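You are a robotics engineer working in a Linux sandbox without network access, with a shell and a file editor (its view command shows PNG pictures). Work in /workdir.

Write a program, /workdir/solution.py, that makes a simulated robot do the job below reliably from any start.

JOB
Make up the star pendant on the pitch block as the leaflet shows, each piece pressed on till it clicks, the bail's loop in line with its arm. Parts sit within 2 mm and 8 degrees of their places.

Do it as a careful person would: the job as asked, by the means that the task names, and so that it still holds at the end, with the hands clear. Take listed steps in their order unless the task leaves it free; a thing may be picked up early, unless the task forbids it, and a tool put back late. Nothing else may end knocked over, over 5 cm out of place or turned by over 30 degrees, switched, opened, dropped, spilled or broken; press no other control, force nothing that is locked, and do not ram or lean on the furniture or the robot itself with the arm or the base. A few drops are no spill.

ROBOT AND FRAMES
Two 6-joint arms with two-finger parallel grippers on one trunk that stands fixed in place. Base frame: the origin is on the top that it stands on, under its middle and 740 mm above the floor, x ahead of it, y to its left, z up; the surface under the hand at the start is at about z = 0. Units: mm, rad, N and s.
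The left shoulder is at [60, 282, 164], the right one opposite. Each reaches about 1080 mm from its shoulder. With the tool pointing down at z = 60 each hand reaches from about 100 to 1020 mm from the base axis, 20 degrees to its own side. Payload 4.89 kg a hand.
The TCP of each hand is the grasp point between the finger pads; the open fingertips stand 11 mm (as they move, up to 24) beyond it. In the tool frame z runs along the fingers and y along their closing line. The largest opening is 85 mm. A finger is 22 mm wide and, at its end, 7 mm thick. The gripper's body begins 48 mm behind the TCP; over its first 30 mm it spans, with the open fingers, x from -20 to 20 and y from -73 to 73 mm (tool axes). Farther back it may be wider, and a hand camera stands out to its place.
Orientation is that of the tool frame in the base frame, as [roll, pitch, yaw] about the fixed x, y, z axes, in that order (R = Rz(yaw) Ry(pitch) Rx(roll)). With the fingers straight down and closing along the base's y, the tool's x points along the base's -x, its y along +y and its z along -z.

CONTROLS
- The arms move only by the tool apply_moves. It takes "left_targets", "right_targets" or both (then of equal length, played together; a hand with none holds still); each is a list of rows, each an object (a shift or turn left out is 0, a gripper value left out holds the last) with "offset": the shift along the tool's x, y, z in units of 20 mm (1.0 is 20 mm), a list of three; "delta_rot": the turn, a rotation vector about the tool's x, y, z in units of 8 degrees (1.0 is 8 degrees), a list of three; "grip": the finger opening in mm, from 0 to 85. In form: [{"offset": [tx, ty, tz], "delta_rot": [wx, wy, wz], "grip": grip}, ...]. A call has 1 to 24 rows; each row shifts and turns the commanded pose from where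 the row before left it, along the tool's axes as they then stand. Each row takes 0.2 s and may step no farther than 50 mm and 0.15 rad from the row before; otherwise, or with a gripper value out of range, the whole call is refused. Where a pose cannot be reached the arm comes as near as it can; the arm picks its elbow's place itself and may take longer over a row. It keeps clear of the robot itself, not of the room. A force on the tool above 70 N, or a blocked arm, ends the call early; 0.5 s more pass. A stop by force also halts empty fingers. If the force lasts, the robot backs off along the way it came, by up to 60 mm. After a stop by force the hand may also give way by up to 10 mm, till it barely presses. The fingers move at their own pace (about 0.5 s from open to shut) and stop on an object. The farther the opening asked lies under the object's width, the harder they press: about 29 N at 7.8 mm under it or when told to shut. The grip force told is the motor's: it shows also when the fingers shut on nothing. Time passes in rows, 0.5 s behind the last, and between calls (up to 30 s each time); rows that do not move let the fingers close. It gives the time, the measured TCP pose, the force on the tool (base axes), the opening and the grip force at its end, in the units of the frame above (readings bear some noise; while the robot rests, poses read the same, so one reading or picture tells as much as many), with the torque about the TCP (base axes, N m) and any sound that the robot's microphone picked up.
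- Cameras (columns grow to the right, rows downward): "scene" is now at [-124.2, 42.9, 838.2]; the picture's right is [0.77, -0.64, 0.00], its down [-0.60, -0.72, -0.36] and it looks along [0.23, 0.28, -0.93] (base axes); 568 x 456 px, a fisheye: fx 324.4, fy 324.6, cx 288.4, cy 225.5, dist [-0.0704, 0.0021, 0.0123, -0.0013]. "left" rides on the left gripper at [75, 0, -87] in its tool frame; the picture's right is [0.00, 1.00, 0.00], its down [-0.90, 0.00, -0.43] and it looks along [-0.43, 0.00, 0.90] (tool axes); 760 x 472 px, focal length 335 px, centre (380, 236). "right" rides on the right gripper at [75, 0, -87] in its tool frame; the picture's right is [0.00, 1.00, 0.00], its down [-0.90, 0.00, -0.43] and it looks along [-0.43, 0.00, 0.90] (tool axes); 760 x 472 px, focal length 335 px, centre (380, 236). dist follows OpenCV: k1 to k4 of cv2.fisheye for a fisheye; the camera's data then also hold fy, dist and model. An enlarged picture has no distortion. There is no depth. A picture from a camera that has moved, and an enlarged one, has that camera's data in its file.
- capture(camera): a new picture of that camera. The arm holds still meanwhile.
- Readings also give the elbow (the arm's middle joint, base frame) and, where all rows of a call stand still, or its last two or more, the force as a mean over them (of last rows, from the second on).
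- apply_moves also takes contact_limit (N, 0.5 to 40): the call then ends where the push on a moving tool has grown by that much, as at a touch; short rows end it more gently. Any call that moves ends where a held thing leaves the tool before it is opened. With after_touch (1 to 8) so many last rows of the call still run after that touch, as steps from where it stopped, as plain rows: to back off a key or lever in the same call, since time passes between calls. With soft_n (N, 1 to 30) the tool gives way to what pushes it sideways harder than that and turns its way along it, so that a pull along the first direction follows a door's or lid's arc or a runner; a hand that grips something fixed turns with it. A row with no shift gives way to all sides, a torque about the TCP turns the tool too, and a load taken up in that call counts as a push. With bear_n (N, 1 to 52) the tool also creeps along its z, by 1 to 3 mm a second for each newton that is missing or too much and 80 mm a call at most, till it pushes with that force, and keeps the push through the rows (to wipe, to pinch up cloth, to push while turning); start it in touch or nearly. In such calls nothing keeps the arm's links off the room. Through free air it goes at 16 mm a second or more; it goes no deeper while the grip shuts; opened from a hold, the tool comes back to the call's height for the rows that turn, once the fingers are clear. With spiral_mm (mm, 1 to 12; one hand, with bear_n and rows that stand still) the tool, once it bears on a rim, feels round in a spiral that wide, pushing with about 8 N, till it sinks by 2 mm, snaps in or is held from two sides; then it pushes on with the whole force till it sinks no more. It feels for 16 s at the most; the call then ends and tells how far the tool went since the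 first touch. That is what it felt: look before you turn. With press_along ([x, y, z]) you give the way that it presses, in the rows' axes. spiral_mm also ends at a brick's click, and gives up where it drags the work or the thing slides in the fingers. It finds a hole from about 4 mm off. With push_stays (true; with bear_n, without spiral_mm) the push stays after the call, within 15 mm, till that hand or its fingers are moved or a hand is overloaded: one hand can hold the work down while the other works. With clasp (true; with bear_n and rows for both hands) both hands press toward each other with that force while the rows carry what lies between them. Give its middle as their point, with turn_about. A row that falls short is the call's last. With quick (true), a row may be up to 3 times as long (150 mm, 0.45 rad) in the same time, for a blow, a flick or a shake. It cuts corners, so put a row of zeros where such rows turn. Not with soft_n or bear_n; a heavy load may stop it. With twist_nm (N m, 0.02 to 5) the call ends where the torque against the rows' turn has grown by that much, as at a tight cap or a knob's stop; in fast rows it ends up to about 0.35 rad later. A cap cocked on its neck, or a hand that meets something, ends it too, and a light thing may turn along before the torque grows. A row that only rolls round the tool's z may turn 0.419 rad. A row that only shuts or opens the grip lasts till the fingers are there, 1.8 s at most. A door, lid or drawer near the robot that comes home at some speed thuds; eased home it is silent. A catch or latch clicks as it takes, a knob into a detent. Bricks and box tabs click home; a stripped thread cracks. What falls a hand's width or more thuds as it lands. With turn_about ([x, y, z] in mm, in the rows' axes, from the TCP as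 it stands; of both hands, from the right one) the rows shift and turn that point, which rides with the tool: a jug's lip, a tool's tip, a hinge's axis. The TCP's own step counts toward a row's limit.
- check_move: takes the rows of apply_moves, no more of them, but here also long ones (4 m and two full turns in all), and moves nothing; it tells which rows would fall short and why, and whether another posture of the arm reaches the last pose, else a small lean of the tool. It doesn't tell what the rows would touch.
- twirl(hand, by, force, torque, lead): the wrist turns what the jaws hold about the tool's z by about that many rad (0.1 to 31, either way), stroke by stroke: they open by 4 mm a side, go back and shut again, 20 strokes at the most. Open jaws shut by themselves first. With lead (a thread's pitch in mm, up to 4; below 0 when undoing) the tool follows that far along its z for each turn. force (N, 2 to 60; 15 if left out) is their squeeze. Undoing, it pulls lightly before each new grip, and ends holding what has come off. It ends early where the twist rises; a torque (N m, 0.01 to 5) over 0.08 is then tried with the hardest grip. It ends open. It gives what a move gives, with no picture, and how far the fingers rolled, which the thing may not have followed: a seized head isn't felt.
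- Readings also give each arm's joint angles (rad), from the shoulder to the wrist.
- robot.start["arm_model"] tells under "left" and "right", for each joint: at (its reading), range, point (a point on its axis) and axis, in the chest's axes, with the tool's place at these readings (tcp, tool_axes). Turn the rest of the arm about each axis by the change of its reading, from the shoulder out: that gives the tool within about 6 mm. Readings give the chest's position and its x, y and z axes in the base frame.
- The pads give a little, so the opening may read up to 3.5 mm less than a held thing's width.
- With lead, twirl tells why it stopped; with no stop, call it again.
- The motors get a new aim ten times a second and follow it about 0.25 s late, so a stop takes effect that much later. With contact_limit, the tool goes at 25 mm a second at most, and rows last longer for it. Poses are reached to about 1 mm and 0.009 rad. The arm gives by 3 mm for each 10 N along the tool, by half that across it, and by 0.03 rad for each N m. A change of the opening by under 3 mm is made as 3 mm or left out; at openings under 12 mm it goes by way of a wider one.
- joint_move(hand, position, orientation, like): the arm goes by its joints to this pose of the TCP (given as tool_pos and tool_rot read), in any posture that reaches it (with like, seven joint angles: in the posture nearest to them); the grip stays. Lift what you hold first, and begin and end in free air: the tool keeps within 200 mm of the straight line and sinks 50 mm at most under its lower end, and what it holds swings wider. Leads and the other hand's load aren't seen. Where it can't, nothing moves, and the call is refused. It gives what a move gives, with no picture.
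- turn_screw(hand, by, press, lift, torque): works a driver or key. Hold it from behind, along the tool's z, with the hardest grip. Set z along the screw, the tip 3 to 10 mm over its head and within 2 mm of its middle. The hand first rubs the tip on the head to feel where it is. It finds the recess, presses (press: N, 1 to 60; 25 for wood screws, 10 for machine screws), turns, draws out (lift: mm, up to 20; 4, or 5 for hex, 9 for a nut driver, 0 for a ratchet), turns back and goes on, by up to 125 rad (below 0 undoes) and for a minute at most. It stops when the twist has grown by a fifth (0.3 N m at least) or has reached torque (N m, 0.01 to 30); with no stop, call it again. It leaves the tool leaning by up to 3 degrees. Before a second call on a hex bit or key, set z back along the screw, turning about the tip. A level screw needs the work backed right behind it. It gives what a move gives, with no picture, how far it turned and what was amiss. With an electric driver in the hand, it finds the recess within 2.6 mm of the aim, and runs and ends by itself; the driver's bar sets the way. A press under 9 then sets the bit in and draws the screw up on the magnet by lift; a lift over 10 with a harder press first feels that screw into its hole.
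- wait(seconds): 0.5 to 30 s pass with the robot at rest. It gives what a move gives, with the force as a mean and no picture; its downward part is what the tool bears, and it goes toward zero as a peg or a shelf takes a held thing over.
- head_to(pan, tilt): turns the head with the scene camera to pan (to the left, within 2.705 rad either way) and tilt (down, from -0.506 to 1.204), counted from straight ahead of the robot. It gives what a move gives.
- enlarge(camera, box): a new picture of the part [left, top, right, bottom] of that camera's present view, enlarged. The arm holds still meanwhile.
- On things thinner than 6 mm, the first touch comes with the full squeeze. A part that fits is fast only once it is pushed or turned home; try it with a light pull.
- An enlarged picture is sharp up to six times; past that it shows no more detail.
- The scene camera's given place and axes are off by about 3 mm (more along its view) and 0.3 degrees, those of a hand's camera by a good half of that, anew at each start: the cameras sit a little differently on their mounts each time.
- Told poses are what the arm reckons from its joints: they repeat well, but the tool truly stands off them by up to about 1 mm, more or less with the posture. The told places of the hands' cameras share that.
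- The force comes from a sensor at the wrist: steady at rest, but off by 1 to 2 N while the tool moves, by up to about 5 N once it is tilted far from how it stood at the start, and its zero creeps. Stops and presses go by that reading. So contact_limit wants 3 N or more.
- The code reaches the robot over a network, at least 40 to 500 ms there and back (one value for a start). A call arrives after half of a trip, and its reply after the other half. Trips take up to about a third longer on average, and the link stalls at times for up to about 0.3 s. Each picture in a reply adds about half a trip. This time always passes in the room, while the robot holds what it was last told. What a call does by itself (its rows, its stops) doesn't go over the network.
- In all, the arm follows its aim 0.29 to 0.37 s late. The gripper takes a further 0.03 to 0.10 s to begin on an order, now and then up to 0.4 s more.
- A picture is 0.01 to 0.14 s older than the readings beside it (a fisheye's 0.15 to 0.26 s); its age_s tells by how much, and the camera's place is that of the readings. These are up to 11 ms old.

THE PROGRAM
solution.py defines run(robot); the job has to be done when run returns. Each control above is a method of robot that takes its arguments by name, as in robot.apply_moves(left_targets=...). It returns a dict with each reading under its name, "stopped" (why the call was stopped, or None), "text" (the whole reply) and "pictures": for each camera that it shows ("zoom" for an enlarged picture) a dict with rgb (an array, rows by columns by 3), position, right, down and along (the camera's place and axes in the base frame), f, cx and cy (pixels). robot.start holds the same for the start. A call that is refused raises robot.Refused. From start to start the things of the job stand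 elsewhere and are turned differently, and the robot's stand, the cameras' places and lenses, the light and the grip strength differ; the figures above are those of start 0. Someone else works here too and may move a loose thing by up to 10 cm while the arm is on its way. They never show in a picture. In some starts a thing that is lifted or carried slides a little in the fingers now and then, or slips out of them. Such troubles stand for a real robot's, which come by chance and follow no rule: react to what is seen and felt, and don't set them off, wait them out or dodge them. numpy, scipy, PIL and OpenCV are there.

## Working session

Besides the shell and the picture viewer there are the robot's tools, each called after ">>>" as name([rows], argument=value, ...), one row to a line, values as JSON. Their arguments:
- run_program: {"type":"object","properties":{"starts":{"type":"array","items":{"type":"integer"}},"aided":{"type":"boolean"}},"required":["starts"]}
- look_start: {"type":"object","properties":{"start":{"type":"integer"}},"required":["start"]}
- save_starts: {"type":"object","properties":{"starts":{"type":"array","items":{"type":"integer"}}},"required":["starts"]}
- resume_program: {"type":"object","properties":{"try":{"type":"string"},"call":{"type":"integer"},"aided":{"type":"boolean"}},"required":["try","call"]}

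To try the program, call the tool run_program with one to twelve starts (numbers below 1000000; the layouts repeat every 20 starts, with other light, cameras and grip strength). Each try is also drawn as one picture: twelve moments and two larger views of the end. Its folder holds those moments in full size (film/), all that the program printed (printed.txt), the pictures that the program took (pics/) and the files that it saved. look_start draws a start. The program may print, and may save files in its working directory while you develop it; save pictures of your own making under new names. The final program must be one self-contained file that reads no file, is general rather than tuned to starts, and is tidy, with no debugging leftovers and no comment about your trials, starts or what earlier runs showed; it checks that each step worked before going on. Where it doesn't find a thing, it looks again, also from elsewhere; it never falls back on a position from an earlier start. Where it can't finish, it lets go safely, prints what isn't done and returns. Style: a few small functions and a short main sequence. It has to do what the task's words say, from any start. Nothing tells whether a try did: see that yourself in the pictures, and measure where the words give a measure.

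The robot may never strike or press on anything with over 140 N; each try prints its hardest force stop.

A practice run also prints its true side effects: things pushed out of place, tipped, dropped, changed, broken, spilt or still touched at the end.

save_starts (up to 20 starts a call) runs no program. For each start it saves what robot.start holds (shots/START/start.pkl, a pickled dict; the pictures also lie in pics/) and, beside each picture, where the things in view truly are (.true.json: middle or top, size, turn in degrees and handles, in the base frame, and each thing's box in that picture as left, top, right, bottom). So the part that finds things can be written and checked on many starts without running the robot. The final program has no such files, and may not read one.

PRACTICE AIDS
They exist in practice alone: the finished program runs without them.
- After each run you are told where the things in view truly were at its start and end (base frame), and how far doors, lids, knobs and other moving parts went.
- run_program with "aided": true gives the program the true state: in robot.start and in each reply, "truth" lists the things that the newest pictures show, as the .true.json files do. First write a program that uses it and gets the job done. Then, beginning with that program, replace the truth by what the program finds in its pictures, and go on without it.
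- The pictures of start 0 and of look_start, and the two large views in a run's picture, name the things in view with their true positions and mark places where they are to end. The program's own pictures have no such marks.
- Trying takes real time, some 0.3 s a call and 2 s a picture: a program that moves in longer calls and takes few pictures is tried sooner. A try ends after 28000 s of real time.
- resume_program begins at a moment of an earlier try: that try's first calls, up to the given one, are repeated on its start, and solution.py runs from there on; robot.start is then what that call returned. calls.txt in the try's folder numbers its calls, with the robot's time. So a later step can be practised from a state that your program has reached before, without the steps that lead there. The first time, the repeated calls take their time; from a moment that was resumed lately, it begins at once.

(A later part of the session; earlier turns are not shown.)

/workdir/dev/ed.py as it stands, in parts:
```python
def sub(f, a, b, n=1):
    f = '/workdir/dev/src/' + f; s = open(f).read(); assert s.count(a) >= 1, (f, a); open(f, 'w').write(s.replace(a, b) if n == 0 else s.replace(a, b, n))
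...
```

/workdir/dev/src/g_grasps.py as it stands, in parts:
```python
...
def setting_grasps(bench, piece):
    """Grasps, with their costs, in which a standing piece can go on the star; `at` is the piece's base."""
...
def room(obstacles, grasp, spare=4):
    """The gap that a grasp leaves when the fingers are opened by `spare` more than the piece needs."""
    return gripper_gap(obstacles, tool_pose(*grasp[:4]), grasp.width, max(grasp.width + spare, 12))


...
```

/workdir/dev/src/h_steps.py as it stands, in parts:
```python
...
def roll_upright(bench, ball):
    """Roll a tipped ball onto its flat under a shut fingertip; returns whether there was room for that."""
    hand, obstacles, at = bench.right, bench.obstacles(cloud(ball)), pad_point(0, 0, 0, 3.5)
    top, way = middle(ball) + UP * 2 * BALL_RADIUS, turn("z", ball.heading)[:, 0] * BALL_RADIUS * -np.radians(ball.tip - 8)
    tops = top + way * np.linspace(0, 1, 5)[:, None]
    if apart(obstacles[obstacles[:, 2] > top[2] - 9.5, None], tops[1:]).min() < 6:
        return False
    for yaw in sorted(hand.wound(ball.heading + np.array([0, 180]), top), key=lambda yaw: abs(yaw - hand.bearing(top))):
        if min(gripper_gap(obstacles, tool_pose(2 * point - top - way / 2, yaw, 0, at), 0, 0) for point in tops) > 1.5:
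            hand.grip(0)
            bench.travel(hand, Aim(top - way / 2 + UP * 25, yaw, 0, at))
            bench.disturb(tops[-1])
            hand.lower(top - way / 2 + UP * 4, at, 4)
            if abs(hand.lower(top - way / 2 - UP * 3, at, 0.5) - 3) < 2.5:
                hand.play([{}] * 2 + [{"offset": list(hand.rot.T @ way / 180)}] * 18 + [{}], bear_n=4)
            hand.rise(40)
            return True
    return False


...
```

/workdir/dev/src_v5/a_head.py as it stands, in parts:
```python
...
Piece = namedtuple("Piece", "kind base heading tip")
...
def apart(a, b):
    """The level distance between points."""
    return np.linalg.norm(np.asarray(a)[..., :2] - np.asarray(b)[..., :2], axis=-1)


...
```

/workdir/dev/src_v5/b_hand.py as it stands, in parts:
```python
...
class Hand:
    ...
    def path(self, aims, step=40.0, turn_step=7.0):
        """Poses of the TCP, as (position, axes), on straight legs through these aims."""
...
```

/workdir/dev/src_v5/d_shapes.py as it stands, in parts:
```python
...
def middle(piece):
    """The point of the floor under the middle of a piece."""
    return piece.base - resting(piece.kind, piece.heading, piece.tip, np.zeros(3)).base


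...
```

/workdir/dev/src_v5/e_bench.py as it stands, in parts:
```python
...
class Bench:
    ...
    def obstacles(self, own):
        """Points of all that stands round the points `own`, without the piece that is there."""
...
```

```bash
cd /workdir/dev; cat src/zdev.py; cat rs.py lg.sh lg2.sh build.sh; ls /workdir; ls /workdir/tries 2>/dev/null | tail -30
```

```text
import pickle, time, functools, traceback
np.set_printoptions(precision=2, suppress=True, linewidth=200)
G = dict(n=0, truth=[], t=0, bench=None, k=0)
LOG = open('log.txt', 'a')
def log(*a): print(*a, file=LOG, flush=True)
_print = print
def print(*a, **k):
    if 'file' not in k: _print(*a, file=LOG, flush=True)
    _print(*a, **k)
def save(name, obj): pickle.dump(obj, open(name + '.pk', 'wb'))
def dump(name, view): save(name, dict(view.__dict__, rgb=view.rgb.astype(np.uint8)))
def plain(o):
    if isinstance(o, tuple): return tuple(plain(x) for x in o)
    if isinstance(o, list): return [plain(x) for x in o]
    return o
def snap(name):
    b = G['bench']
    save(name, dict(block=b.block, star=b.star, tray=b.tray, leaflet=b.leaflet, fitted=b.fitted, spots=plain(b.spots), examined=plain(b.examined), mL=b.left.mount, mR=b.right.mount, yL=b.left.yaw, yR=b.right.yaw))
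class Spy:
    def __init__(self, robot): self.r = robot; self.start = robot.start; self.Refused = robot.Refused
    def __getattr__(self, name):
        def call(**k):
            r = getattr(self.r, name)(**k); G['n'] += 1; G['t'] = r.get('time_s', G['t'])
            if r.get('truth'): G['truth'] = r['truth']
            if G['t'] > G.get('cap', 2500): raise RuntimeError('time cap')
            if name == 'check_move' and 'fall short' in r['text']: log(f"    #{G['n']} check: {r['text'][:150]}")
            if name == 'wait': log(f"    #{G['n']} mean {r['right_mean force']}")
            if name == 'apply_moves':
                side = 'left' if 'left_targets' in k else 'right'
                more = r['text'].split('head pan, tilt')[1].split('\n', 1)[1:]
                more = ' | '.join(l for l in ''.join(more).split('\n') if l.strip() and not l.startswith(('truth', 'stopped')))
                opts = {a: b for a, b in k.items() if 'targets' not in a}
                g = k[side + '_targets'][0].get('grip')
                if opts or r['stopped'] or more or g is not None:
                    log(f"    #{G['n']} {side[0]} {opts or ''} {'' if g is None else f'grip {g:.0f}'} pos {r[side + '_tool_pos']} F {r[side + '_ft_force']} w {r[side + '_width']} {str(r['stopped'] or '').split(';')[0].replace('stopped in row ', '').replace('the force on the tool changed by as much as was asked', 'TOUCH').replace(' (right hand)', '').replace(' (left hand)', '')[:120]} {more[:300]}")
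            return r
        return call
def short(o):
    if isinstance(o, (float, np.floating)): return f'{o:.2f}'
    if isinstance(o, (tuple, list)): return '(' + ', '.join(short(x) for x in o[:8]) + ')'
    if isinstance(o, (Bench, View)): return '_'
    if isinstance(o, Hand): return o.side
    if isinstance(o, np.ndarray) and o.size > 8: return '..'
    return str(o) if not callable(o) else ''
def traced(name, args=True, result=True):
    f = globals()[name]
    def g(*a, **k):
        if args: log(f"#{G['n']} t{G['t']:.0f} {name}", *[short(x) for x in a if not isinstance(x, Bench)])
        r = f(*a, **k)
        if result: log(f"  {name} ->", short(r))
        return r
    globals()[name] = g
for name in ('pry', 'pick', 'set_down', 'stand_up', 'carry_aside', 'nudge', 'hand_over', 'press_top', 'press_on', 'search_block', 'lay_star', 'roll_upright', 'lift_star', 'measure_star', 'search_star'): traced(name, result=False)
for name in ('tray_follows', 'search_outline', 'fit_outline', 'fit_piece', 'hover', 'choose'): traced(name, args=False)
_look = Hand.look
def look(self, point, zoom):
    v = _look(self, point, zoom); v.n = G['n']; dump(f"v{G['n']:04d}", v); log(f"  look v{G['n']:04d} x{zoom:.1f}"); return v
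Hand.look = look
_identify = identify
def identify(views, colour, point):
    p = _identify(views, colour, point)
    near = [t for t in G['truth'] if t['size'][0] < 30 and apart(t['centre'], point) < 12]
    t = min(near, key=lambda t: apart(t['centre'], point)) if near else None
    save(f"id{G['n']:04d}", dict(views=[v.n for v in views], colour=colour, point=point, truth=t, piece=plain(p)))
    log(f"#{G['n']} identify {colour} {point} -> {short(p)}  TRUTH", t and (t['name'], t['centre'], t['yaw'], t['tilt']))
    return p
_scan = scan
def scan(bench, shift, *a):
    r = _scan(bench, shift, *a); snap(f"s{G['n']:04d}"); save(f"t{G['n']:04d}", G['truth'])
    log(f"#{G['n']} scan {shift}", ' '.join(f"{s.colour[:3]}{s.strength:.2f}@{s.point[0]:.0f},{s.point[1]:.0f}" for s in bench.spots))
    return r
_calibrate = calibrate
def calibrate(bench, hand):
    _calibrate(bench, hand); log('MOUNT', hand.side, hand.mount, bench.block)
_fit_in = fit_in
def fit_in(bench, kind, *place):
    snap(f"f{G['n']:04d}"); log(f"=== #{G['n']} t{G['t']:.0f} {kind} {place}"); _fit_in(bench, kind, *place)
_Bench = Bench.__init__
def binit(self, robot): _Bench(self, robot); G['bench'] = self
Bench.__init__ = binit
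def restore(bench, d):
    bench.block, bench.star, bench.tray, bench.leaflet = (np.array(d[k]) for k in ('block', 'star', 'tray', 'leaflet'))
    bench.fitted = list(d['fitted']); bench.left.mount, bench.right.mount = np.array(d['mL']), np.array(d['mR']); bench.left.yaw, bench.right.yaw = d['yL'], d['yR']
_run = run
def run(robot):
    t0 = time.time()
    try: main(Spy(robot))
    except Exception: print(traceback.format_exc()[-500:])
    print(f"calls {G['n']} sim {G['t']:.0f}s real {time.time() - t0:.0f}s")
main = _run
import subprocess, sys
# rs.py RUN CALL : continue the job from a fit_in snapshot
run, n = sys.argv[1], int(sys.argv[2])
st = subprocess.run(['python', 'mkstate.py', f'/workdir/runs/{run}/f{n:04d}.pk'], capture_output=True, text=True).stdout
count = sys.argv[3] if len(sys.argv) > 3 else '1'
open('e15.py', 'w').write('\n' + st + f'''
def main(robot):
    b = Bench(robot); restore(b, STATE)
    for h in (b.left, b.right): h.read(robot.start); h.asked = h.yaw, h.tilt
    for step in LEAFLET_STEPS[len(b.fitted):][:{count}]: fit_in(b, *step)
''')
subprocess.run(['./build.sh', 'e15.py'])
#!/bin/bash
# lg.sh run [from-regex] : compact log
sed -e 's/; the commanded pose.*heard/ heard/; s/; the commanded pose.*//; s/stopped in row //; s/ (right hand)//; s/ (left hand)//; s/the force on the tool changed by as much as was asked/TOUCH/; s/it sank and bears again, or is held from two sides/SANK/; s/| stopped.*//; s/contact_limit/cl/; s/  */ /g' /workdir/runs/$1/log.txt | grep -v -e '^ look v'
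#!/bin/bash
/workdir/dev/lg.sh $1 | grep -v -e fit_outline -e ' grip ' -e 'TRUTH None' -e "fit_piece" | sed -e 's/ sil0.0[3-6]@[-0-9,]*//g; s/drilled silver //; s/ setting//' | cut -c1-200
#!/bin/bash
cd /workdir/dev; cat src/[a-y]_*.py src/zdev.py "$@" > ../solution.py; python -m py_compile ../solution.py
__pycache__
dev
pics
runs
shots
solution.py
start0
```

```bash
cd /workdir/dev; ls ../runs | tail -30; ./lg2.sh 034_start253 | sed -n '/=== #437/,$p' | head -120
```

```text
025_start225
025_start228
025_start229
025_start230
025_start232
025_start234
025_start235
025_start236
025_start238
025_start239
026_start235
027_start235
028_start225
029_start236
030_start235
031_start235
032_start225
033_start225
034_start232
034_start241
034_start242
034_start244
034_start245
034_start246
034_start247
034_start251
034_start253
034_start255
034_start256
034_start257
=== #437 t661 ball (41, 0)
#441 scan [252.86 -76.15 6. ] sil0.36@320,111 sil0.36@193,-159 sil0.26@263,75 sil0.23@265,88 sil0.13@156,-52 sil0.11@167,-95 sil0.11@268,-176 sil0.09@264,111 sil0.08@260,61
#453 identify silver [ 193.43 -158.58 6. ] -> (ball, [ 194.38 -158.78 6. ], 0, 0) TRUTH ('ball', [194.0, -159.0, 10.0], -65.0, 0)
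 choose -> None
 choose -> None
#453 t677 nudge (ball, [ 194.38 -158.78 6. ], 0, 0)
 #457 r {'cl': 4} pos [193.8, -165.1, 44.8] F [1.1, 0.7, -0.2] w 0.0 
 #458 r {'cl': 3.5} pos [194.1, -165.1, 38.5] F [0.3, 0.7, -0.1] w 0.0 18: TOUCH 
 #459 r {'cl': 10} pos [197.0, -143.0, 39.4] F [0.0, 0.0, 3.0] w 0.0 
#464 scan [252.74 -75.24 6. ] sil0.38@194,-148 sil0.32@320,111 sil0.24@262,75 sil0.22@265,86 sil0.12@156,-52 sil0.11@268,-177 sil0.11@265,110 sil0.10@167,-96
#476 identify silver [ 193.94 -147.78 6. ] -> (ball, [ 194.35 -149.93 13.51], 71.10, 133) TRUTH ('ball', [195.0, -147.0, 10.0], 49.0, 133)
#476 t716 roll_upright (ball, [ 194.35 -149.93 13.51], 71.10, 133)
 #480 r {'cl': 3.5} pos [200.1, -143.2, 44.7] F [0.8, 0.7, -0.3] w 0.0 
 #481 r {'cl': 3.5} pos [200.1, -142.7, 39.3] F [0.4, 1.0, 0.8] w 0.0 16: TOUCH 
 #482 r {'bear_n': 4} pos [193.7, -163.5, 38.3] F [0.5, 0.3, 2.2] w 0.0 
#487 scan [ 191.74 -157.55 0. ] sil0.35@191,-159 sil0.21@312,-95 sil0.16@268,-177 sil0.12@154,-54 sil0.11@167,-97 sil0.07@161,-45
#499 identify silver [ 191.08 -158.59 6. ] -> (ball, [ 191.63 -157.64 6. ], 0, 0) TRUTH ('ball', [192.0, -158.0, 10.0], -92.0, 0)
 choose -> None
 choose -> None
#499 t755 nudge (ball, [ 191.63 -157.64 6. ], 0, 0)
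 #503 r {'cl': 4} pos [191.4, -163.7, 44.9] F [1.0, 0.7, -0.5] w 0.0 
 #504 r {'cl': 3.5} pos [191.2, -163.7, 38.5] F [0.6, 0.9, 0.6] w 0.0 20: TOUCH 
 #505 r {'cl': 10} pos [197.4, -142.4, 39.5] F [1.1, 0.6, 3.2] w 0.0 
#510 scan [252.65 -75.67 6. ] sil0.31@194,-146 sil0.31@320,110 sil0.25@263,74 sil0.22@265,87 sil0.12@156,-52 sil0.12@268,-177 sil0.12@167,-96 ame0.10@270,115 sil0.10@160,-45 sil0.09@263,110 sil0.08@26
#522 identify silver [ 194.33 -146.49 6. ] -> (ball, [ 194.47 -148.31 13.86], 69.92, 141) TRUTH ('ball', [195.0, -146.0, 10.0], 54.0, 145)
#522 t792 roll_upright (ball, [ 194.47 -148.31 13.86], 69.92, 141)
 #527 r {'cl': 3.5} pos [200.8, -141.4, 44.5] F [0.6, 0.9, -0.3] w 0.0 
 #528 r {'cl': 3.5} pos [201.2, -141.3, 39.5] F [1.0, 0.7, 1.1] w 0.0 16: TOUCH 
 #529 r {'bear_n': 4} pos [193.1, -163.2, 38.6] F [0.9, 0.8, 2.7] w 0.0 
#534 scan [ 191.33 -156.88 0. ] sil0.35@191,-158 sil0.22@313,-95 sil0.16@269,-177 sil0.12@154,-54 sil0.10@168,-97
#546 identify silver [ 191.26 -158.08 6. ] -> (ball, [ 191.21 -157.53 6. ], 0, 0) TRUTH ('ball', [191.0, -158.0, 10.0], -91.0, 0)
 choose -> None
 choose -> None
#546 t836 nudge (ball, [ 191.21 -157.53 6. ], 0, 0)
 #550 r {'cl': 4} pos [190.6, -164.2, 44.8] F [1.0, 1.1, -0.3] w 0.0 
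 #551 r {'cl': 3.5} pos [190.5, -164.0, 38.5] F [0.3, 0.8, 0.5] w 0.0 22: TOUCH 
 #552 r {'cl': 10} pos [196.3, -143.1, 39.3] F [0.7, 0.3, 2.7] w 0.0 
#557 scan [252.59 -76.1 6. ] sil0.37@193,-147 sil0.34@320,110 sil0.25@263,75 sil0.22@265,87 sil0.12@155,-52 sil0.11@267,-177 sil0.11@167,-96 sil0.08@263,110 sil0.07@261,60
#569 identify silver [ 193.31 -147.47 6. ] -> (ball, [ 193.68 -149.47 13.51], 71.10, 133) TRUTH ('ball', [194.0, -147.0, 10.0], 50.0, 133)
#569 t875 roll_upright (ball, [ 193.68 -149.47 13.51], 71.10, 133)
 #573 r {'cl': 3.5} pos [200.0, -142.2, 44.2] F [0.2, 1.1, -0.4] w 0.0 
 #574 r {'cl': 3.5} pos [199.7, -143.1, 39.6] F [0.7, 1.5, 0.2] w 0.0 15: TOUCH 
 #575 r {'bear_n': 4} pos [193.2, -163.4, 38.1] F [0.2, 0.6, 3.6] w 0.0 
#580 scan [ 191.07 -157.09 0. ] sil0.35@191,-158 sil0.23@311,-93 sil0.16@268,-177 sil0.11@154,-54 sil0.11@168,-96
#592 identify silver [ 190.7 -157.82 6. ] -> (ball, [ 191.1 -157.07 6. ], 0, 0) TRUTH ('ball', [191.0, -157.0, 10.0], -92.0, 0)
 choose -> None
 choose -> None
#592 t914 nudge (ball, [ 191.1 -157.07 6. ], 0, 0)
 #596 r {'cl': 4} pos [190.6, -163.2, 44.7] F [0.5, 1.2, -0.5] w 0.0 
 #597 r {'cl': 3.5} pos [190.8, -163.1, 38.4] F [-0.1, 0.6, 2.6] w 0.0 
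 #598 r {'cl': 10} pos [196.8, -141.6, 39.3] F [1.2, 0.9, 3.0] w 0.0 
#603 scan [252.41 -75.64 6. ] sil0.38@193,-147 sil0.36@320,110 sil0.24@262,75 sil0.21@265,87 sil0.13@155,-52 sil0.12@268,-177 sil0.11@263,110 sil0.10@167,-97
#615 identify silver [ 193.03 -146.87 6. ] -> (ball, [ 193.19 -148.86 13.51], 71.10, 133) TRUTH ('ball', [194.0, -146.0, 10.0], 51.0, 133)
#615 t952 roll_upright (ball, [ 193.19 -148.86 13.51], 71.10, 133)
 #619 r {'cl': 3.5} pos [198.8, -141.8, 44.0] F [0.9, 1.1, -0.6] w 0.0 
 #620 r {'cl': 3.5} pos [198.9, -141.5, 39.4] F [0.7, 0.9, 0.2] w 0.0 14: TOUCH 
 #621 r {'bear_n': 4} pos [192.3, -161.9, 38.6] F [1.4, 0.9, 1.9] w 0.0 
#626 scan [ 190.58 -156.49 0. ] sil0.34@190,-157 sil0.23@312,-93 sil0.17@268,-177 sil0.12@154,-54 sil0.10@167,-96 sil0.07@162,-46
#638 identify silver [ 190.34 -156.99 6. ] -> (ball, [ 190.84 -156.84 6. ], 0, 0) TRUTH ('ball', [191.0, -157.0, 10.0], -92.0, 0)
 choose -> None
 choose -> None
#638 t992 nudge (ball, [ 190.84 -156.84 6. ], 0, 0)
 #642 r {'cl': 4} pos [190.0, -163.4, 45.5] F [0.4, 1.5, -0.4] w 0.0 
 #643 r {'cl': 3.5} pos [190.3, -163.3, 38.4] F [0.5, 1.2, 0.1] w 0.0 23: TOUCH 
 #644 r {'cl': 10} pos [195.8, -141.5, 39.4] F [1.1, 0.5, 3.1] w 0.0 
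#649 scan [252.07 -75.76 6. ] sil0.37@193,-146 sil0.29@320,110 sil0.27@263,75 sil0.22@265,86 sil0.13@156,-52 sil0.12@261,61 sil0.10@268,-177 sil0.10@167,-96 sil0.08@263,111
#661 identify silver [ 193.17 -146.39 6. ] -> (ball, [ 193.31 -148.78 13.86], 82.63, 141) TRUTH ('ball', [194.0, -146.0, 10.0], 52.0, 133)
#661 t1031 roll_upright (ball, [ 193.31 -148.78 13.86], 82.63, 141)
 #665 r {'cl': 3.5} pos [198.4, -141.5, 44.3] F [0.4, 1.1, -0.5] w 0.0 
 #666 r {'cl': 3.5} pos [199.6, -141.6, 39.5] F [0.8, 0.9, 0.9] w 0.0 15: TOUCH 
 #667 r {'bear_n': 4} pos [196.1, -164.7, 38.5] F [0.5, 2.1, 5.6] w 0.0 
#672 scan [ 192.14 -157.83 0. ] sil0.35@191,-158 sil0.18@312,-95 sil0.15@268,-177 sil0.10@154,-54 sil0.10@168,-96
#684 identify silver [ 190.84 -157.77 6. ] -> (ball, [ 191.09 -156.87 6. ], 0, 0) TRUTH ('ball', [191.0, -157.0, 10.0], -87.0, 0)
 choose -> None
 choose -> None
#684 t1069 nudge (ball, [ 191.09 -156.87 6. ], 0, 0)
 #688 r {'cl': 4} pos [190.5, -163.0, 45.5] F [0.7, 1.5, -0.3] w 0.0 
 #689 r {'cl': 3.5} pos [191.0, -163.0, 38.3] F [0.8, 1.3, 0.2] w 0.0 24: TOUCH 
 #690 r {'cl': 10} pos [196.8, -141.0, 39.3] F [0.6, 0.5, 3.1] w 0.0 
#695 scan [252.37 -75.49 6. ] sil0.38@193,-147 sil0.35@320,111 sil0.26@263,75 sil0.21@265,87 sil0.13@268,-176 sil0.12@156,-52 sil0.10@167,-96 sil0.09@260,60
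#707 identify silver [ 192.99 -146.51 6. ] -> (ball, [ 193. -148.95 13.51], 71.10, 133) TRUTH ('ball', [194.0, -146.0, 10.0], 49.0, 133)
#707 t1109 roll_upright (ball, [ 193. -148.95 13.51], 71.10, 133)
 #712 r {'cl': 3.5} pos [199.3, -142.8, 45.2] F [0.7, 1.3, -0.4] w 0.0 
 #713 r {'cl': 3.5} pos [199.9, -142.5, 39.6] F [0.9, 0.8, 0.5] w 0.0 18: TOUCH 
 #714 r {'bear_n': 4} pos [193.1, -163.0, 38.0] F [-0.5, 0.7, 4.5] w 0.0 
#719 scan [ 190.39 -156.58 0. ] sil0.34@191,-157 sil0.22@312,-92 sil0.15@269,-178 sil0.11@154,-55 sil0.09@167,-97
#731 identify silver [ 190.51 -157.38 6. ] -> (ball, [ 190.51 -156.53 6. ], 0, 0) TRUTH ('ball', [190.0, -157.0, 10.0], -93.0, 0)
 choose -> None
 choose -> None
#731 t1154 nudge (ball, [ 190.51 -156.53 6. ], 0, 0)
 #735 r {'cl': 4} pos [189.8, -162.4, 45.2] F [0.9, 1.4, -1.0] w 0.0 
 #736 r {'cl': 3.5} pos [190.1, -162.3, 38.3] F [0.1, 0.8, 2.3] w 0.0 
 #737 r {'cl': 10} pos [196.0, -141.0, 39.5] F [1.4, 0.8, 2.2] w 0.0 
#742 scan [252.48 -75.23 6. ] sil0.37@320,110 sil0.32@193,-145 sil0.26@263,74 sil0.23@265,86 ame0.14@270,114 sil0.13@156,-53 sil0.12@167,-96 sil0.11@268,-178 sil0.10@264,110 sil0.10@259,60
#754 identify silver [ 192.82 -145.17 6. ] -> (ball, [ 193.21 -146.86 13.86], 76.27, 141) TRUTH ('ball', [194.0, -145.0, 10.0], 57.0, 145)
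#754 t1193 roll_upright (ball, [ 193.21 -146.86 13.86], 76.27, 141)
 #758 r {'cl': 3.5} pos [199.1, -139.0, 43.5] F [0.4, 1.0, -0.7] w 0.0 
 #759 r {'cl': 3.5} pos [199.1, -139.0, 39.5] F [0.6, 1.3, 0.4] w 0.0 13: TOUCH 
 #760 r {'bear_n': 4} pos [194.1, -161.9, 38.3] F [0.6, 0.9, 2.0] w 0.0 
Stopped: the ball could not be fitted
Not fitted: ball, ball, ball, bail
calls 763 sim 1217s real 1324s
```

```bash
cd /workdir/dev; cat > /tmp/e.py <<'EOF'
import sys; sys.path.insert(0, '/workdir/dev')
from ed import *
sub('h_steps', '''    if apart(obstacles[obstacles[:, 2] > top[2] - 9.5, None], tops[1:]).min() < 6:
        return False
''', '''    later = setting_grasps(bench, Piece("ball", middle(ball) + way, 0, 0))
    if apart(obstacles[obstacles[:, 2] > top[2] - 9.5, None], tops[1:]).min() < 6 or all(room(obstacles, g) < 2 for g, _ in later):
        return False
''')
EOF
cat ed.py
```

```text
def sub(f, a, b, n=1):
    f = '/workdir/dev/src/' + f; s = open(f).read(); assert s.count(a) >= 1, (f, a); open(f, 'w').write(s.replace(a, b) if n == 0 else s.replace(a, b, n))
def between(f, a, b, new):
    f = '/workdir/dev/src/' + f; s = open(f).read(); i = s.index(a); j = s.index(b, i) if b else len(s); open(f, 'w').write(s[:i] + new + s[j:])
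```

```bash
cd /workdir/dev; cat > /tmp/e.py <<'EOF'
import sys; sys.path.insert(0, '/workdir/dev')
from ed import *
sub('h_steps.py', '''    if apart(obstacles[obstacles[:, 2] > top[2] - 9.5, None], tops[1:]).min() < 6:
        return False
''', '''    cramped = all(room(obstacles, grasp) < 2 for grasp, _ in setting_grasps(bench, Piece("ball", middle(ball) + way, 0, 0)))
    if cramped or apart(obstacles[obstacles[:, 2] > top[2] - 9.5, None], tops[1:]).min() < 6:
        return False
''')
sub('h_steps.py', 'returns whether there was room for that."""', 'returns whether there was room for that and for a grasp after it."""')
EOF
python /tmp/e.py; python rs.py 034_start253 437 4; grep -n "cramped" ../solution.py
```

```text
1013:    cramped = all(room(obstacles, grasp) < 2 for grasp, _ in setting_grasps(bench, Piece("ball", middle(ball) + way, 0, 0)))
1014:    if cramped or apart(obstacles[obstacles[:, 2] > top[2] - 9.5, None], tops[1:]).min() < 6:
```

>>> resume_program(try="034_start253", call=437, aided=true)

```text
start 253: the program ran to its end; ended at 1195 s after 351 calls; force stops 0; side effects: none; picture: runs/035_start253/film.png
truly, at the start (base frame, mm): pitch block middle [267.0, 124.0, 12.0], turned -99.0 degrees; big silver star middle [271.0, 309.0, 17.0], turned -88.0 degrees; leaflet middle [491.0, 65.0, 133.0], turned -97.0 degrees; stone tray middle [253.0, -75.0, 7.0], turned -90.0 degrees; plate tray middle [272.0, 309.0, 7.0], turned -88.0 degrees
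truly, at the end (base frame, mm): pitch block middle [267.0, 123.0, 12.0], turned -99.0 degrees; big silver star middle [268.0, 123.0, 26.0], turned -99.0 degrees; amethyst middle [269.0, 123.0, 32.0], turned -11.0 degrees; garnet setting middle [294.0, 119.0, 30.0], turned -99.0 degrees; garnet setting middle [244.0, 127.0, 30.0], turned -142.0 degrees; turquoise setting middle [265.0, 98.0, 30.0], turned -65.0 degrees; turquoise setting middle [273.0, 148.0, 30.0], turned 154.0 degrees; moonstone setting middle [229.0, 129.0, 30.0], turned 129.0 degrees; drilled silver ball middle [276.0, 164.0, 28.0], turned -104.0 degrees; drilled silver ball middle [263.0, 83.0, 28.0], turned 155.0 degrees; drilled silver ball middle [310.0, 117.0, 28.0], turned -136.0 degrees; bail middle [324.0, 114.0, 34.0], turned -99.0 degrees; leaflet middle [491.0, 65.0, 133.0], turned -97.0 degrees; plate tray middle [272.0, 309.0, 7.0], turned -88.0 degrees; stone tray middle [253.0, -75.0, 7.0], turned -90.0 degrees
Trying again: the fingers did not get the bail
calls 351 sim 1194s real 695s
```

```bash
cd /workdir/dev; ./lg2.sh 035_start253 | head -120
```

```text
=== #0 t0 ball (41, 0)
#4 scan [252.86 -76.15 6. ] sil0.38@320,111 sil0.35@194,-159 sil0.28@263,75 sil0.25@266,87 sil0.15@156,-52 sil0.13@168,-95 sil0.13@268,-177 sil0.09@263,111 sil0.09@260,60
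#17 identify silver [ 193.79 -158.7 6. ] -> (ball, [ 194.34 -158.65 6. ], 0, 0) TRUTH ('ball', [194.0, -159.0, 10.0], -65.0, 0)
 choose -> None
 choose -> None
#17 t682 nudge (ball, [ 194.34 -158.65 6. ], 0, 0)
 #22 r {'cl': 4} pos [194.4, -165.0, 45.4] F [0.9, 1.1, 0.1] w 0.0 
 #23 r {'cl': 3.5} pos [194.5, -164.6, 38.5] F [0.6, 0.5, 0.4] w 0.0 23: TOUCH 
 #24 r {'cl': 10} pos [197.9, -143.3, 39.2] F [0.6, 0.4, 3.0] w 0.0 
#29 scan [253.09 -75.61 6. ] sil0.40@320,110 sil0.37@196,-149 sil0.28@263,75 sil0.26@265,87 sil0.15@156,-52 sil0.13@261,60 sil0.12@267,-177 sil0.10@167,-96 sil0.09@265,109 sil0.07@256,113
#41 identify silver [ 196.15 -149.16 6. ] -> (ball, [ 196.88 -152.05 12.65], 85.30, 117) TRUTH ('ball', [197.0, -148.0, 11.0], 24.0, 120)
#41 t726 roll_upright (ball, [ 196.88 -152.05 12.65], 85.30, 117)
 choose -> ([ 197.17 -148.66 10.84], -0.37, 0, [ 0. 0. 21.26], 9.69)
#43 t726 pick (ball, [ 196.88 -152.05 12.65], 85.30, 117) ([ 197.17 -148.66 10.84], -0.37, 0, [ 0. 0. 21.26], 9.69)
 #48 r {'cl': 3.5} pos [196.8, -148.8, 31.7] F [0.8, 0.9, -0.3] w 14.0 
#50 t744 carry_aside (ball, [ 196.88 -152.05 12.65], 85.30, 117) ([ 197.17 -148.66 10.84], -0.37, 0, [-0. 0. 21.86], 9.69)
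#50 t744 set_down right [-0. 0. 21.86] 4.83 124.33 0
 #55 r {'cl': 3.5} pos [379.7, -310.6, 26.8] F [0.8, 0.9, 0.1] w 8.8 13: TOUCH 
#62 scan [ 380. -310. 0.] tur0.58@477,-482 tur0.34@478,-510 tur0.33@406,-479 tur0.32@389,-500 tur0.31@479,-520 tur0.31@319,-498 tur0.30@294,-478 tur0.29@439,-485 tur0.29@303,-486 tur0.28@456,-505 tur0
#74 identify silver [ 373.24 -312.04 0. ] -> (ball, [ 373.61 -311.3 8.57], 293.64, 165) TRUTH ('ball', [374.0, -313.0, 4.0], 154.0, 164)
#74 t776 roll_upright (ball, [ 373.61 -311.3 8.57], 293.64, 165)
 #79 r {'cl': 3.5} pos [373.0, -319.6, 38.7] F [0.7, 0.7, -0.4] w 0.0 
 #80 r {'cl': 3.5} pos [373.0, -319.7, 32.8] F [0.7, 0.4, 1.9] w 0.0 
 #81 r {'bear_n': 4} pos [361.8, -294.5, 32.3] F [0.5, 1.4, 2.4] w 0.0 
#86 scan [ 368.55 -299.77 0. ] tur0.55@297,-481 tur0.51@471,-481 tur0.46@276,-485 tur0.44@257,-480 tur0.36@472,-503 tur0.33@449,-499 tur0.32@373,-494 tur0.32@381,-494 tur0.29@461,-500 tur0.27@398,-478
#98 identify silver [ 367.82 -300.52 0. ] -> (ball, [ 367.72 -299.77 0. ], 0, 0) TRUTH ('ball', [368.0, -300.0, 4.0], -100.0, 0)
 choose -> ([ 367.72 -299.77 0. ], -0.37, 0, [ 2. 0. 26.1], 9.90)
#100 t817 pick (ball, [ 367.72 -299.77 0. ], 0, 0) ([ 367.72 -299.77 0. ], -0.37, 0, [ 2. 0. 26.1], 9.90)
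 #105 r {'cl': 3.5} pos [369.6, -300.3, 25.8] F [0.4, 1.3, -0.1] w 20.0 
#107 t834 press_on right ball (41, 0) [ 1.84 0. 25.7 ]
 hover -> ([262.46 82.91 24.2 ], -98.64)
 #111 r {'cl': 3.5} pos [261.6, 80.3, 59.2] F [0.5, 1.0, 0.0] w 9.5 
 #112 r {'cl': 3.5} pos [261.7, 80.6, 51.9] F [0.7, 0.7, -0.7] w 9.5 14: TOUCH 
 #113 r {'bear_n': 8} pos [261.7, 80.9, 50.0] F [3.4, 1.0, 6.7] w 9.5 
 #114 r {'bear_n': np.float64(3.0)} pos [261.7, 81.0, 50.1] F [3.5, -0.3, 2.1] w 9.5 
 #115 r {'bear_n': 8} pos [261.8, 81.0, 50.0] F [0.3, -0.3, 7.5] w 9.5 
 #116 r {'bear_n': 16} pos [262.1, 80.9, 48.9] F [0.0, 0.2, 13.7] w 9.5 heard: snap
 #117 r {'bear_n': np.float64(3.0)} pos [262.1, 80.7, 48.9] F [1.3, 3.3, 4.4] w 9.5 
=== #119 t856 ball (-41, 0)
#123 scan [252.68 -76.06 6. ] sil0.38@262,73 sil0.35@320,110 sil0.34@261,61 sil0.15@156,-52 sil0.12@167,-96 sil0.12@268,-177 sil0.09@265,110
#147 identify silver [155.73 -51.82 0. ] -> (bail, [151.4 -57.15 5.44], 51.00, 101) TRUTH ('bail', [158.0, -49.0, 3.0], 52.0, 101)
#159 identify silver [167.32 -95.64 0. ] -> (ball, [167.72 -94.74 0. ], 0, 0) TRUTH ('ball', [168.0, -95.0, 4.0], -4.0, 0)
 choose -> ([167.72 -94.74 0. ], 179.70, 0, [ 6. 0. 26.1], 9.90)
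#161 t898 pick (ball, [167.72 -94.74 0. ], 0, 0) ([167.72 -94.74 0. ], 179.70, 0, [ 6. 0. 26.1], 9.90)
 #167 r {'cl': 3.5} pos [161.5, -95.1, 26.0] F [0.4, 1.2, -0.1] w 19.5 
#169 t920 press_on right ball (-41, 0) [ 6.12 -0. 25.93]
 hover -> ([275.35 163.4 24.2 ], 80.64)
 #173 r {'cl': 3.5} pos [276.4, 169.1, 59.3] F [0.6, 1.2, -0.6] w 10.0 
 #174 r {'cl': 3.5} pos [276.6, 169.1, 53.3] F [0.2, 1.2, -0.1] w 10.0 13: TOUCH 
 #175 r {'bear_n': 8} pos [276.7, 169.7, 50.5] F [-0.3, 0.3, 6.8] w 10.0 
 #176 r {'bear_n': 3} pos [276.6, 169.5, 50.6] F [0.0, 0.6, 4.2] w 10.0 
 #177 r {'bear_n': 8} pos [276.7, 169.6, 50.5] F [0.4, 2.4, 6.4] w 10.0 
 #178 r {'bear_n': 16} pos [276.4, 169.8, 49.4] F [-1.9, -2.3, 16.2] w 10.0 heard: snap
 #179 r {'bear_n': 3} pos [276.4, 169.8, 49.5] F [0.2, 0.5, 4.4] w 10.0 
=== #181 t941 ball (0, -56)
#185 scan [252.74 -75.59 6. ] sil0.45@261,62 sil0.41@263,72 sil0.37@320,110 sil0.14@156,-52 sil0.13@268,-177 sil0.12@160,-45 ame0.11@272,115 sil0.09@265,110 sil0.07@257,113
#197 identify silver [ 267.77 -176.69 0. ] -> (ball, [ 269.22 -175.14 0. ], 0, 0) TRUTH ('ball', [269.0, -175.0, 4.0], -43.0, 0)
 choose -> ([ 269.22 -175.14 0. ], -90.33, 0, [ 8. 0. 26.1], 9.90)
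#199 t959 pick (ball, [ 269.22 -175.14 0. ], 0, 0) ([ 269.22 -175.14 0. ], -90.33, 0, [ 8. 0. 26.1], 9.90)
 #205 r {'cl': 3.5} pos [269.4, -183.1, 27.2] F [1.0, 1.1, -0.6] w 13.5 
 #206 r {'cl': 3.5} pos [269.6, -183.4, 26.3] F [0.6, 0.9, -0.6] w 13.5 
 #207 r {'cl': 3.5} pos [269.6, -183.5, 26.3] F [0.6, 1.2, -0.5] w 13.5 
#209 t984 press_on right ball (0, -56) [ 8.17 -0. 26.36]
 hover -> ([213.55 131.88 24.2 ], 170.83)
 #214 r {'cl': 3.5} pos [205.4, 133.2, 58.2] F [0.6, 1.1, -0.6] w 10.0 
 #215 r {'cl': 3.5} pos [205.1, 133.1, 50.8] F [0.6, 1.1, -0.3] w 10.0 
 #216 r {'bear_n': 8} pos [205.4, 133.3, 50.5] F [-0.5, -0.8, 7.7] w 10.0 
 #217 r {'bear_n': 3} pos [205.4, 133.3, 50.6] F [-0.1, 0.4, 2.8] w 10.0 
 #218 r {'bear_n': 8} pos [205.4, 133.3, 50.5] F [-0.9, -0.8, 7.5] w 10.0 
 #219 r {'bear_n': 16} pos [205.5, 133.0, 49.4] F [-1.5, -0.8, 14.4] w 10.0 heard: snap
 #220 r {'bear_n': 3} pos [205.3, 132.8, 49.5] F [0.5, 0.7, 2.4] w 10.0 
=== #222 t1011 bail (0, 55.5)
#227 scan [253.01 -75.68 6. ] sil0.45@261,62 sil0.40@262,73 sil0.40@320,111 sil0.15@156,-51 sil0.11@265,110 sil0.07@257,114
#239 identify silver [156. -51.46 0. ] -> (bail, [151.57 -56.94 5.44], 51.00, 101) TRUTH ('bail', [158.0, -49.0, 3.0], 52.0, 101)
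 choose -> None
 choose -> ([154.03 -53.88 4.67], 52.08, 0, [-8. 0. 21.48], 8.34)
#241 t1031 pick (bail, [151.57 -56.94 5.44], 51.00, 101) ([154.03 -53.88 4.67], 52.08, 0, [-8. 0. 21.48], 8.34)
 #246 r {'cl': 3.5} pos [148.6, -60.0, 26.2] F [0.9, 1.2, 0.0] w 18.8 
 #247 r {'cl': 3.5} pos [149.4, -60.4, 26.0] F [1.1, 1.1, -0.3] w 18.8 
Trying again: the fingers did not get the bail
#253 scan [157. -50.31 0. ] sil0.47@280,-116 sil0.38@258,62 sil0.37@259,72 sil0.11@122,-121 sil0.10@129,-112 sil0.09@276,112 sil0.08@279,4
#268 scan [252.87 -75.51 6. ] sil0.47@261,63 sil0.41@262,72 sil0.38@320,111 sil0.09@266,110
#271 scan [ 312.91 -275.24 6. ] tur0.55@413,-483 tur0.51@435,-488 tur0.50@392,-480 tur0.49@346,-479 tur0.47@371,-480 tur0.44@360,-480 tur0.38@319,-478 tur0.31@306,-477 tur0.31@278,-475
#274 scan [252.91 124.76 6. ] sil0.50@318,114 sil0.27@277,178 sil0.19@259,66 sil0.09@348,252 sil0.08@200,248 sil0.07@184,14
#277 scan [ 142.91 -105.24 6. ] sil0.39@258,60 sil0.38@260,72 sil0.32@268,-45 sil0.18@269,-178 sil0.11@122,-121
#313 identify silver [ 122.39 -121.23 0. ] -> (bail, [ 121.2 -125.16 5.44], 69.00, 101) TRUTH ('bail', [125.0, -116.0, 3.0], 23.0, 101)
 choose -> ([ 122.43 -121.95 4.77], -111.00, -11, [ 8.5 0. 21.48], 8.20)
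#315 t1120 pick (bail, [ 121.2 -125.16 5.44], 69.00, 101) ([ 122.43 -121.95 4.77], -111.00, -11, [ 8.5 0. 21.48], 8.20)
 #320 r {'cl': 3.5} pos [121.4, -125.0, 27.1] F [0.2, 1.7, -0.7] w 18.0 
#322 t1137 hand_over ([ 122.43 -121.95 4.77], -111.00, -11, [ 7.39 -0. 21.21], 8.20)
 #331 l {'cl': 3.5} pos [252.2, -169.9, 174.2] F [-0.4, 0.0, 0.7] w 16.0 
#338 t1167 press_on left bail (0, 55.50) [ 2. 0. 34.88]
 hover -> ([324.12 114.72 24.2 ], -8.88)
 #342 l {'cl': 3.5} pos [326.5, 113.7, 68.5] F [-0.4, -0.2, 1.0] w 4.0 
 #343 l {'cl': 3.5} pos [326.7, 113.9, 62.9] F [-0.6, -0.4, 1.2] w 4.0 11: TOUCH 
 #344 l {'bear_n': 8} pos [326.7, 113.9, 62.8] F [-1.9, 0.6, 6.6] w 4.0 
 #345 l {'bear_n': np.float64(4.0)} pos [326.6, 113.9, 62.8] F [-1.3, 0.2, 4.2] w 4.0 
 #346 l {'bear_n': 10, 'spiral_mm': 3} pos [323.7, 114.1, 60.1] F [-0.4, 0.4, 2.5] w 4.0 4: SANK 
 #347 l {'bear_n': 8} pos [323.8, 114.0, 59.8] F [-1.3, 0.9, 6.8] w 4.0 
 #348 l {'bear_n': 16} pos [323.9, 113.8, 58.6] F [-3.2, 1.9, 15.8] w 4.0 heard: snap
 #349 l {'bear_n': np.float64(4.0)} pos [324.0, 113.8, 58.7] F [-0.7, 0.3, 4.0] w 4.0 
calls 351 sim 1194s real 695s
```

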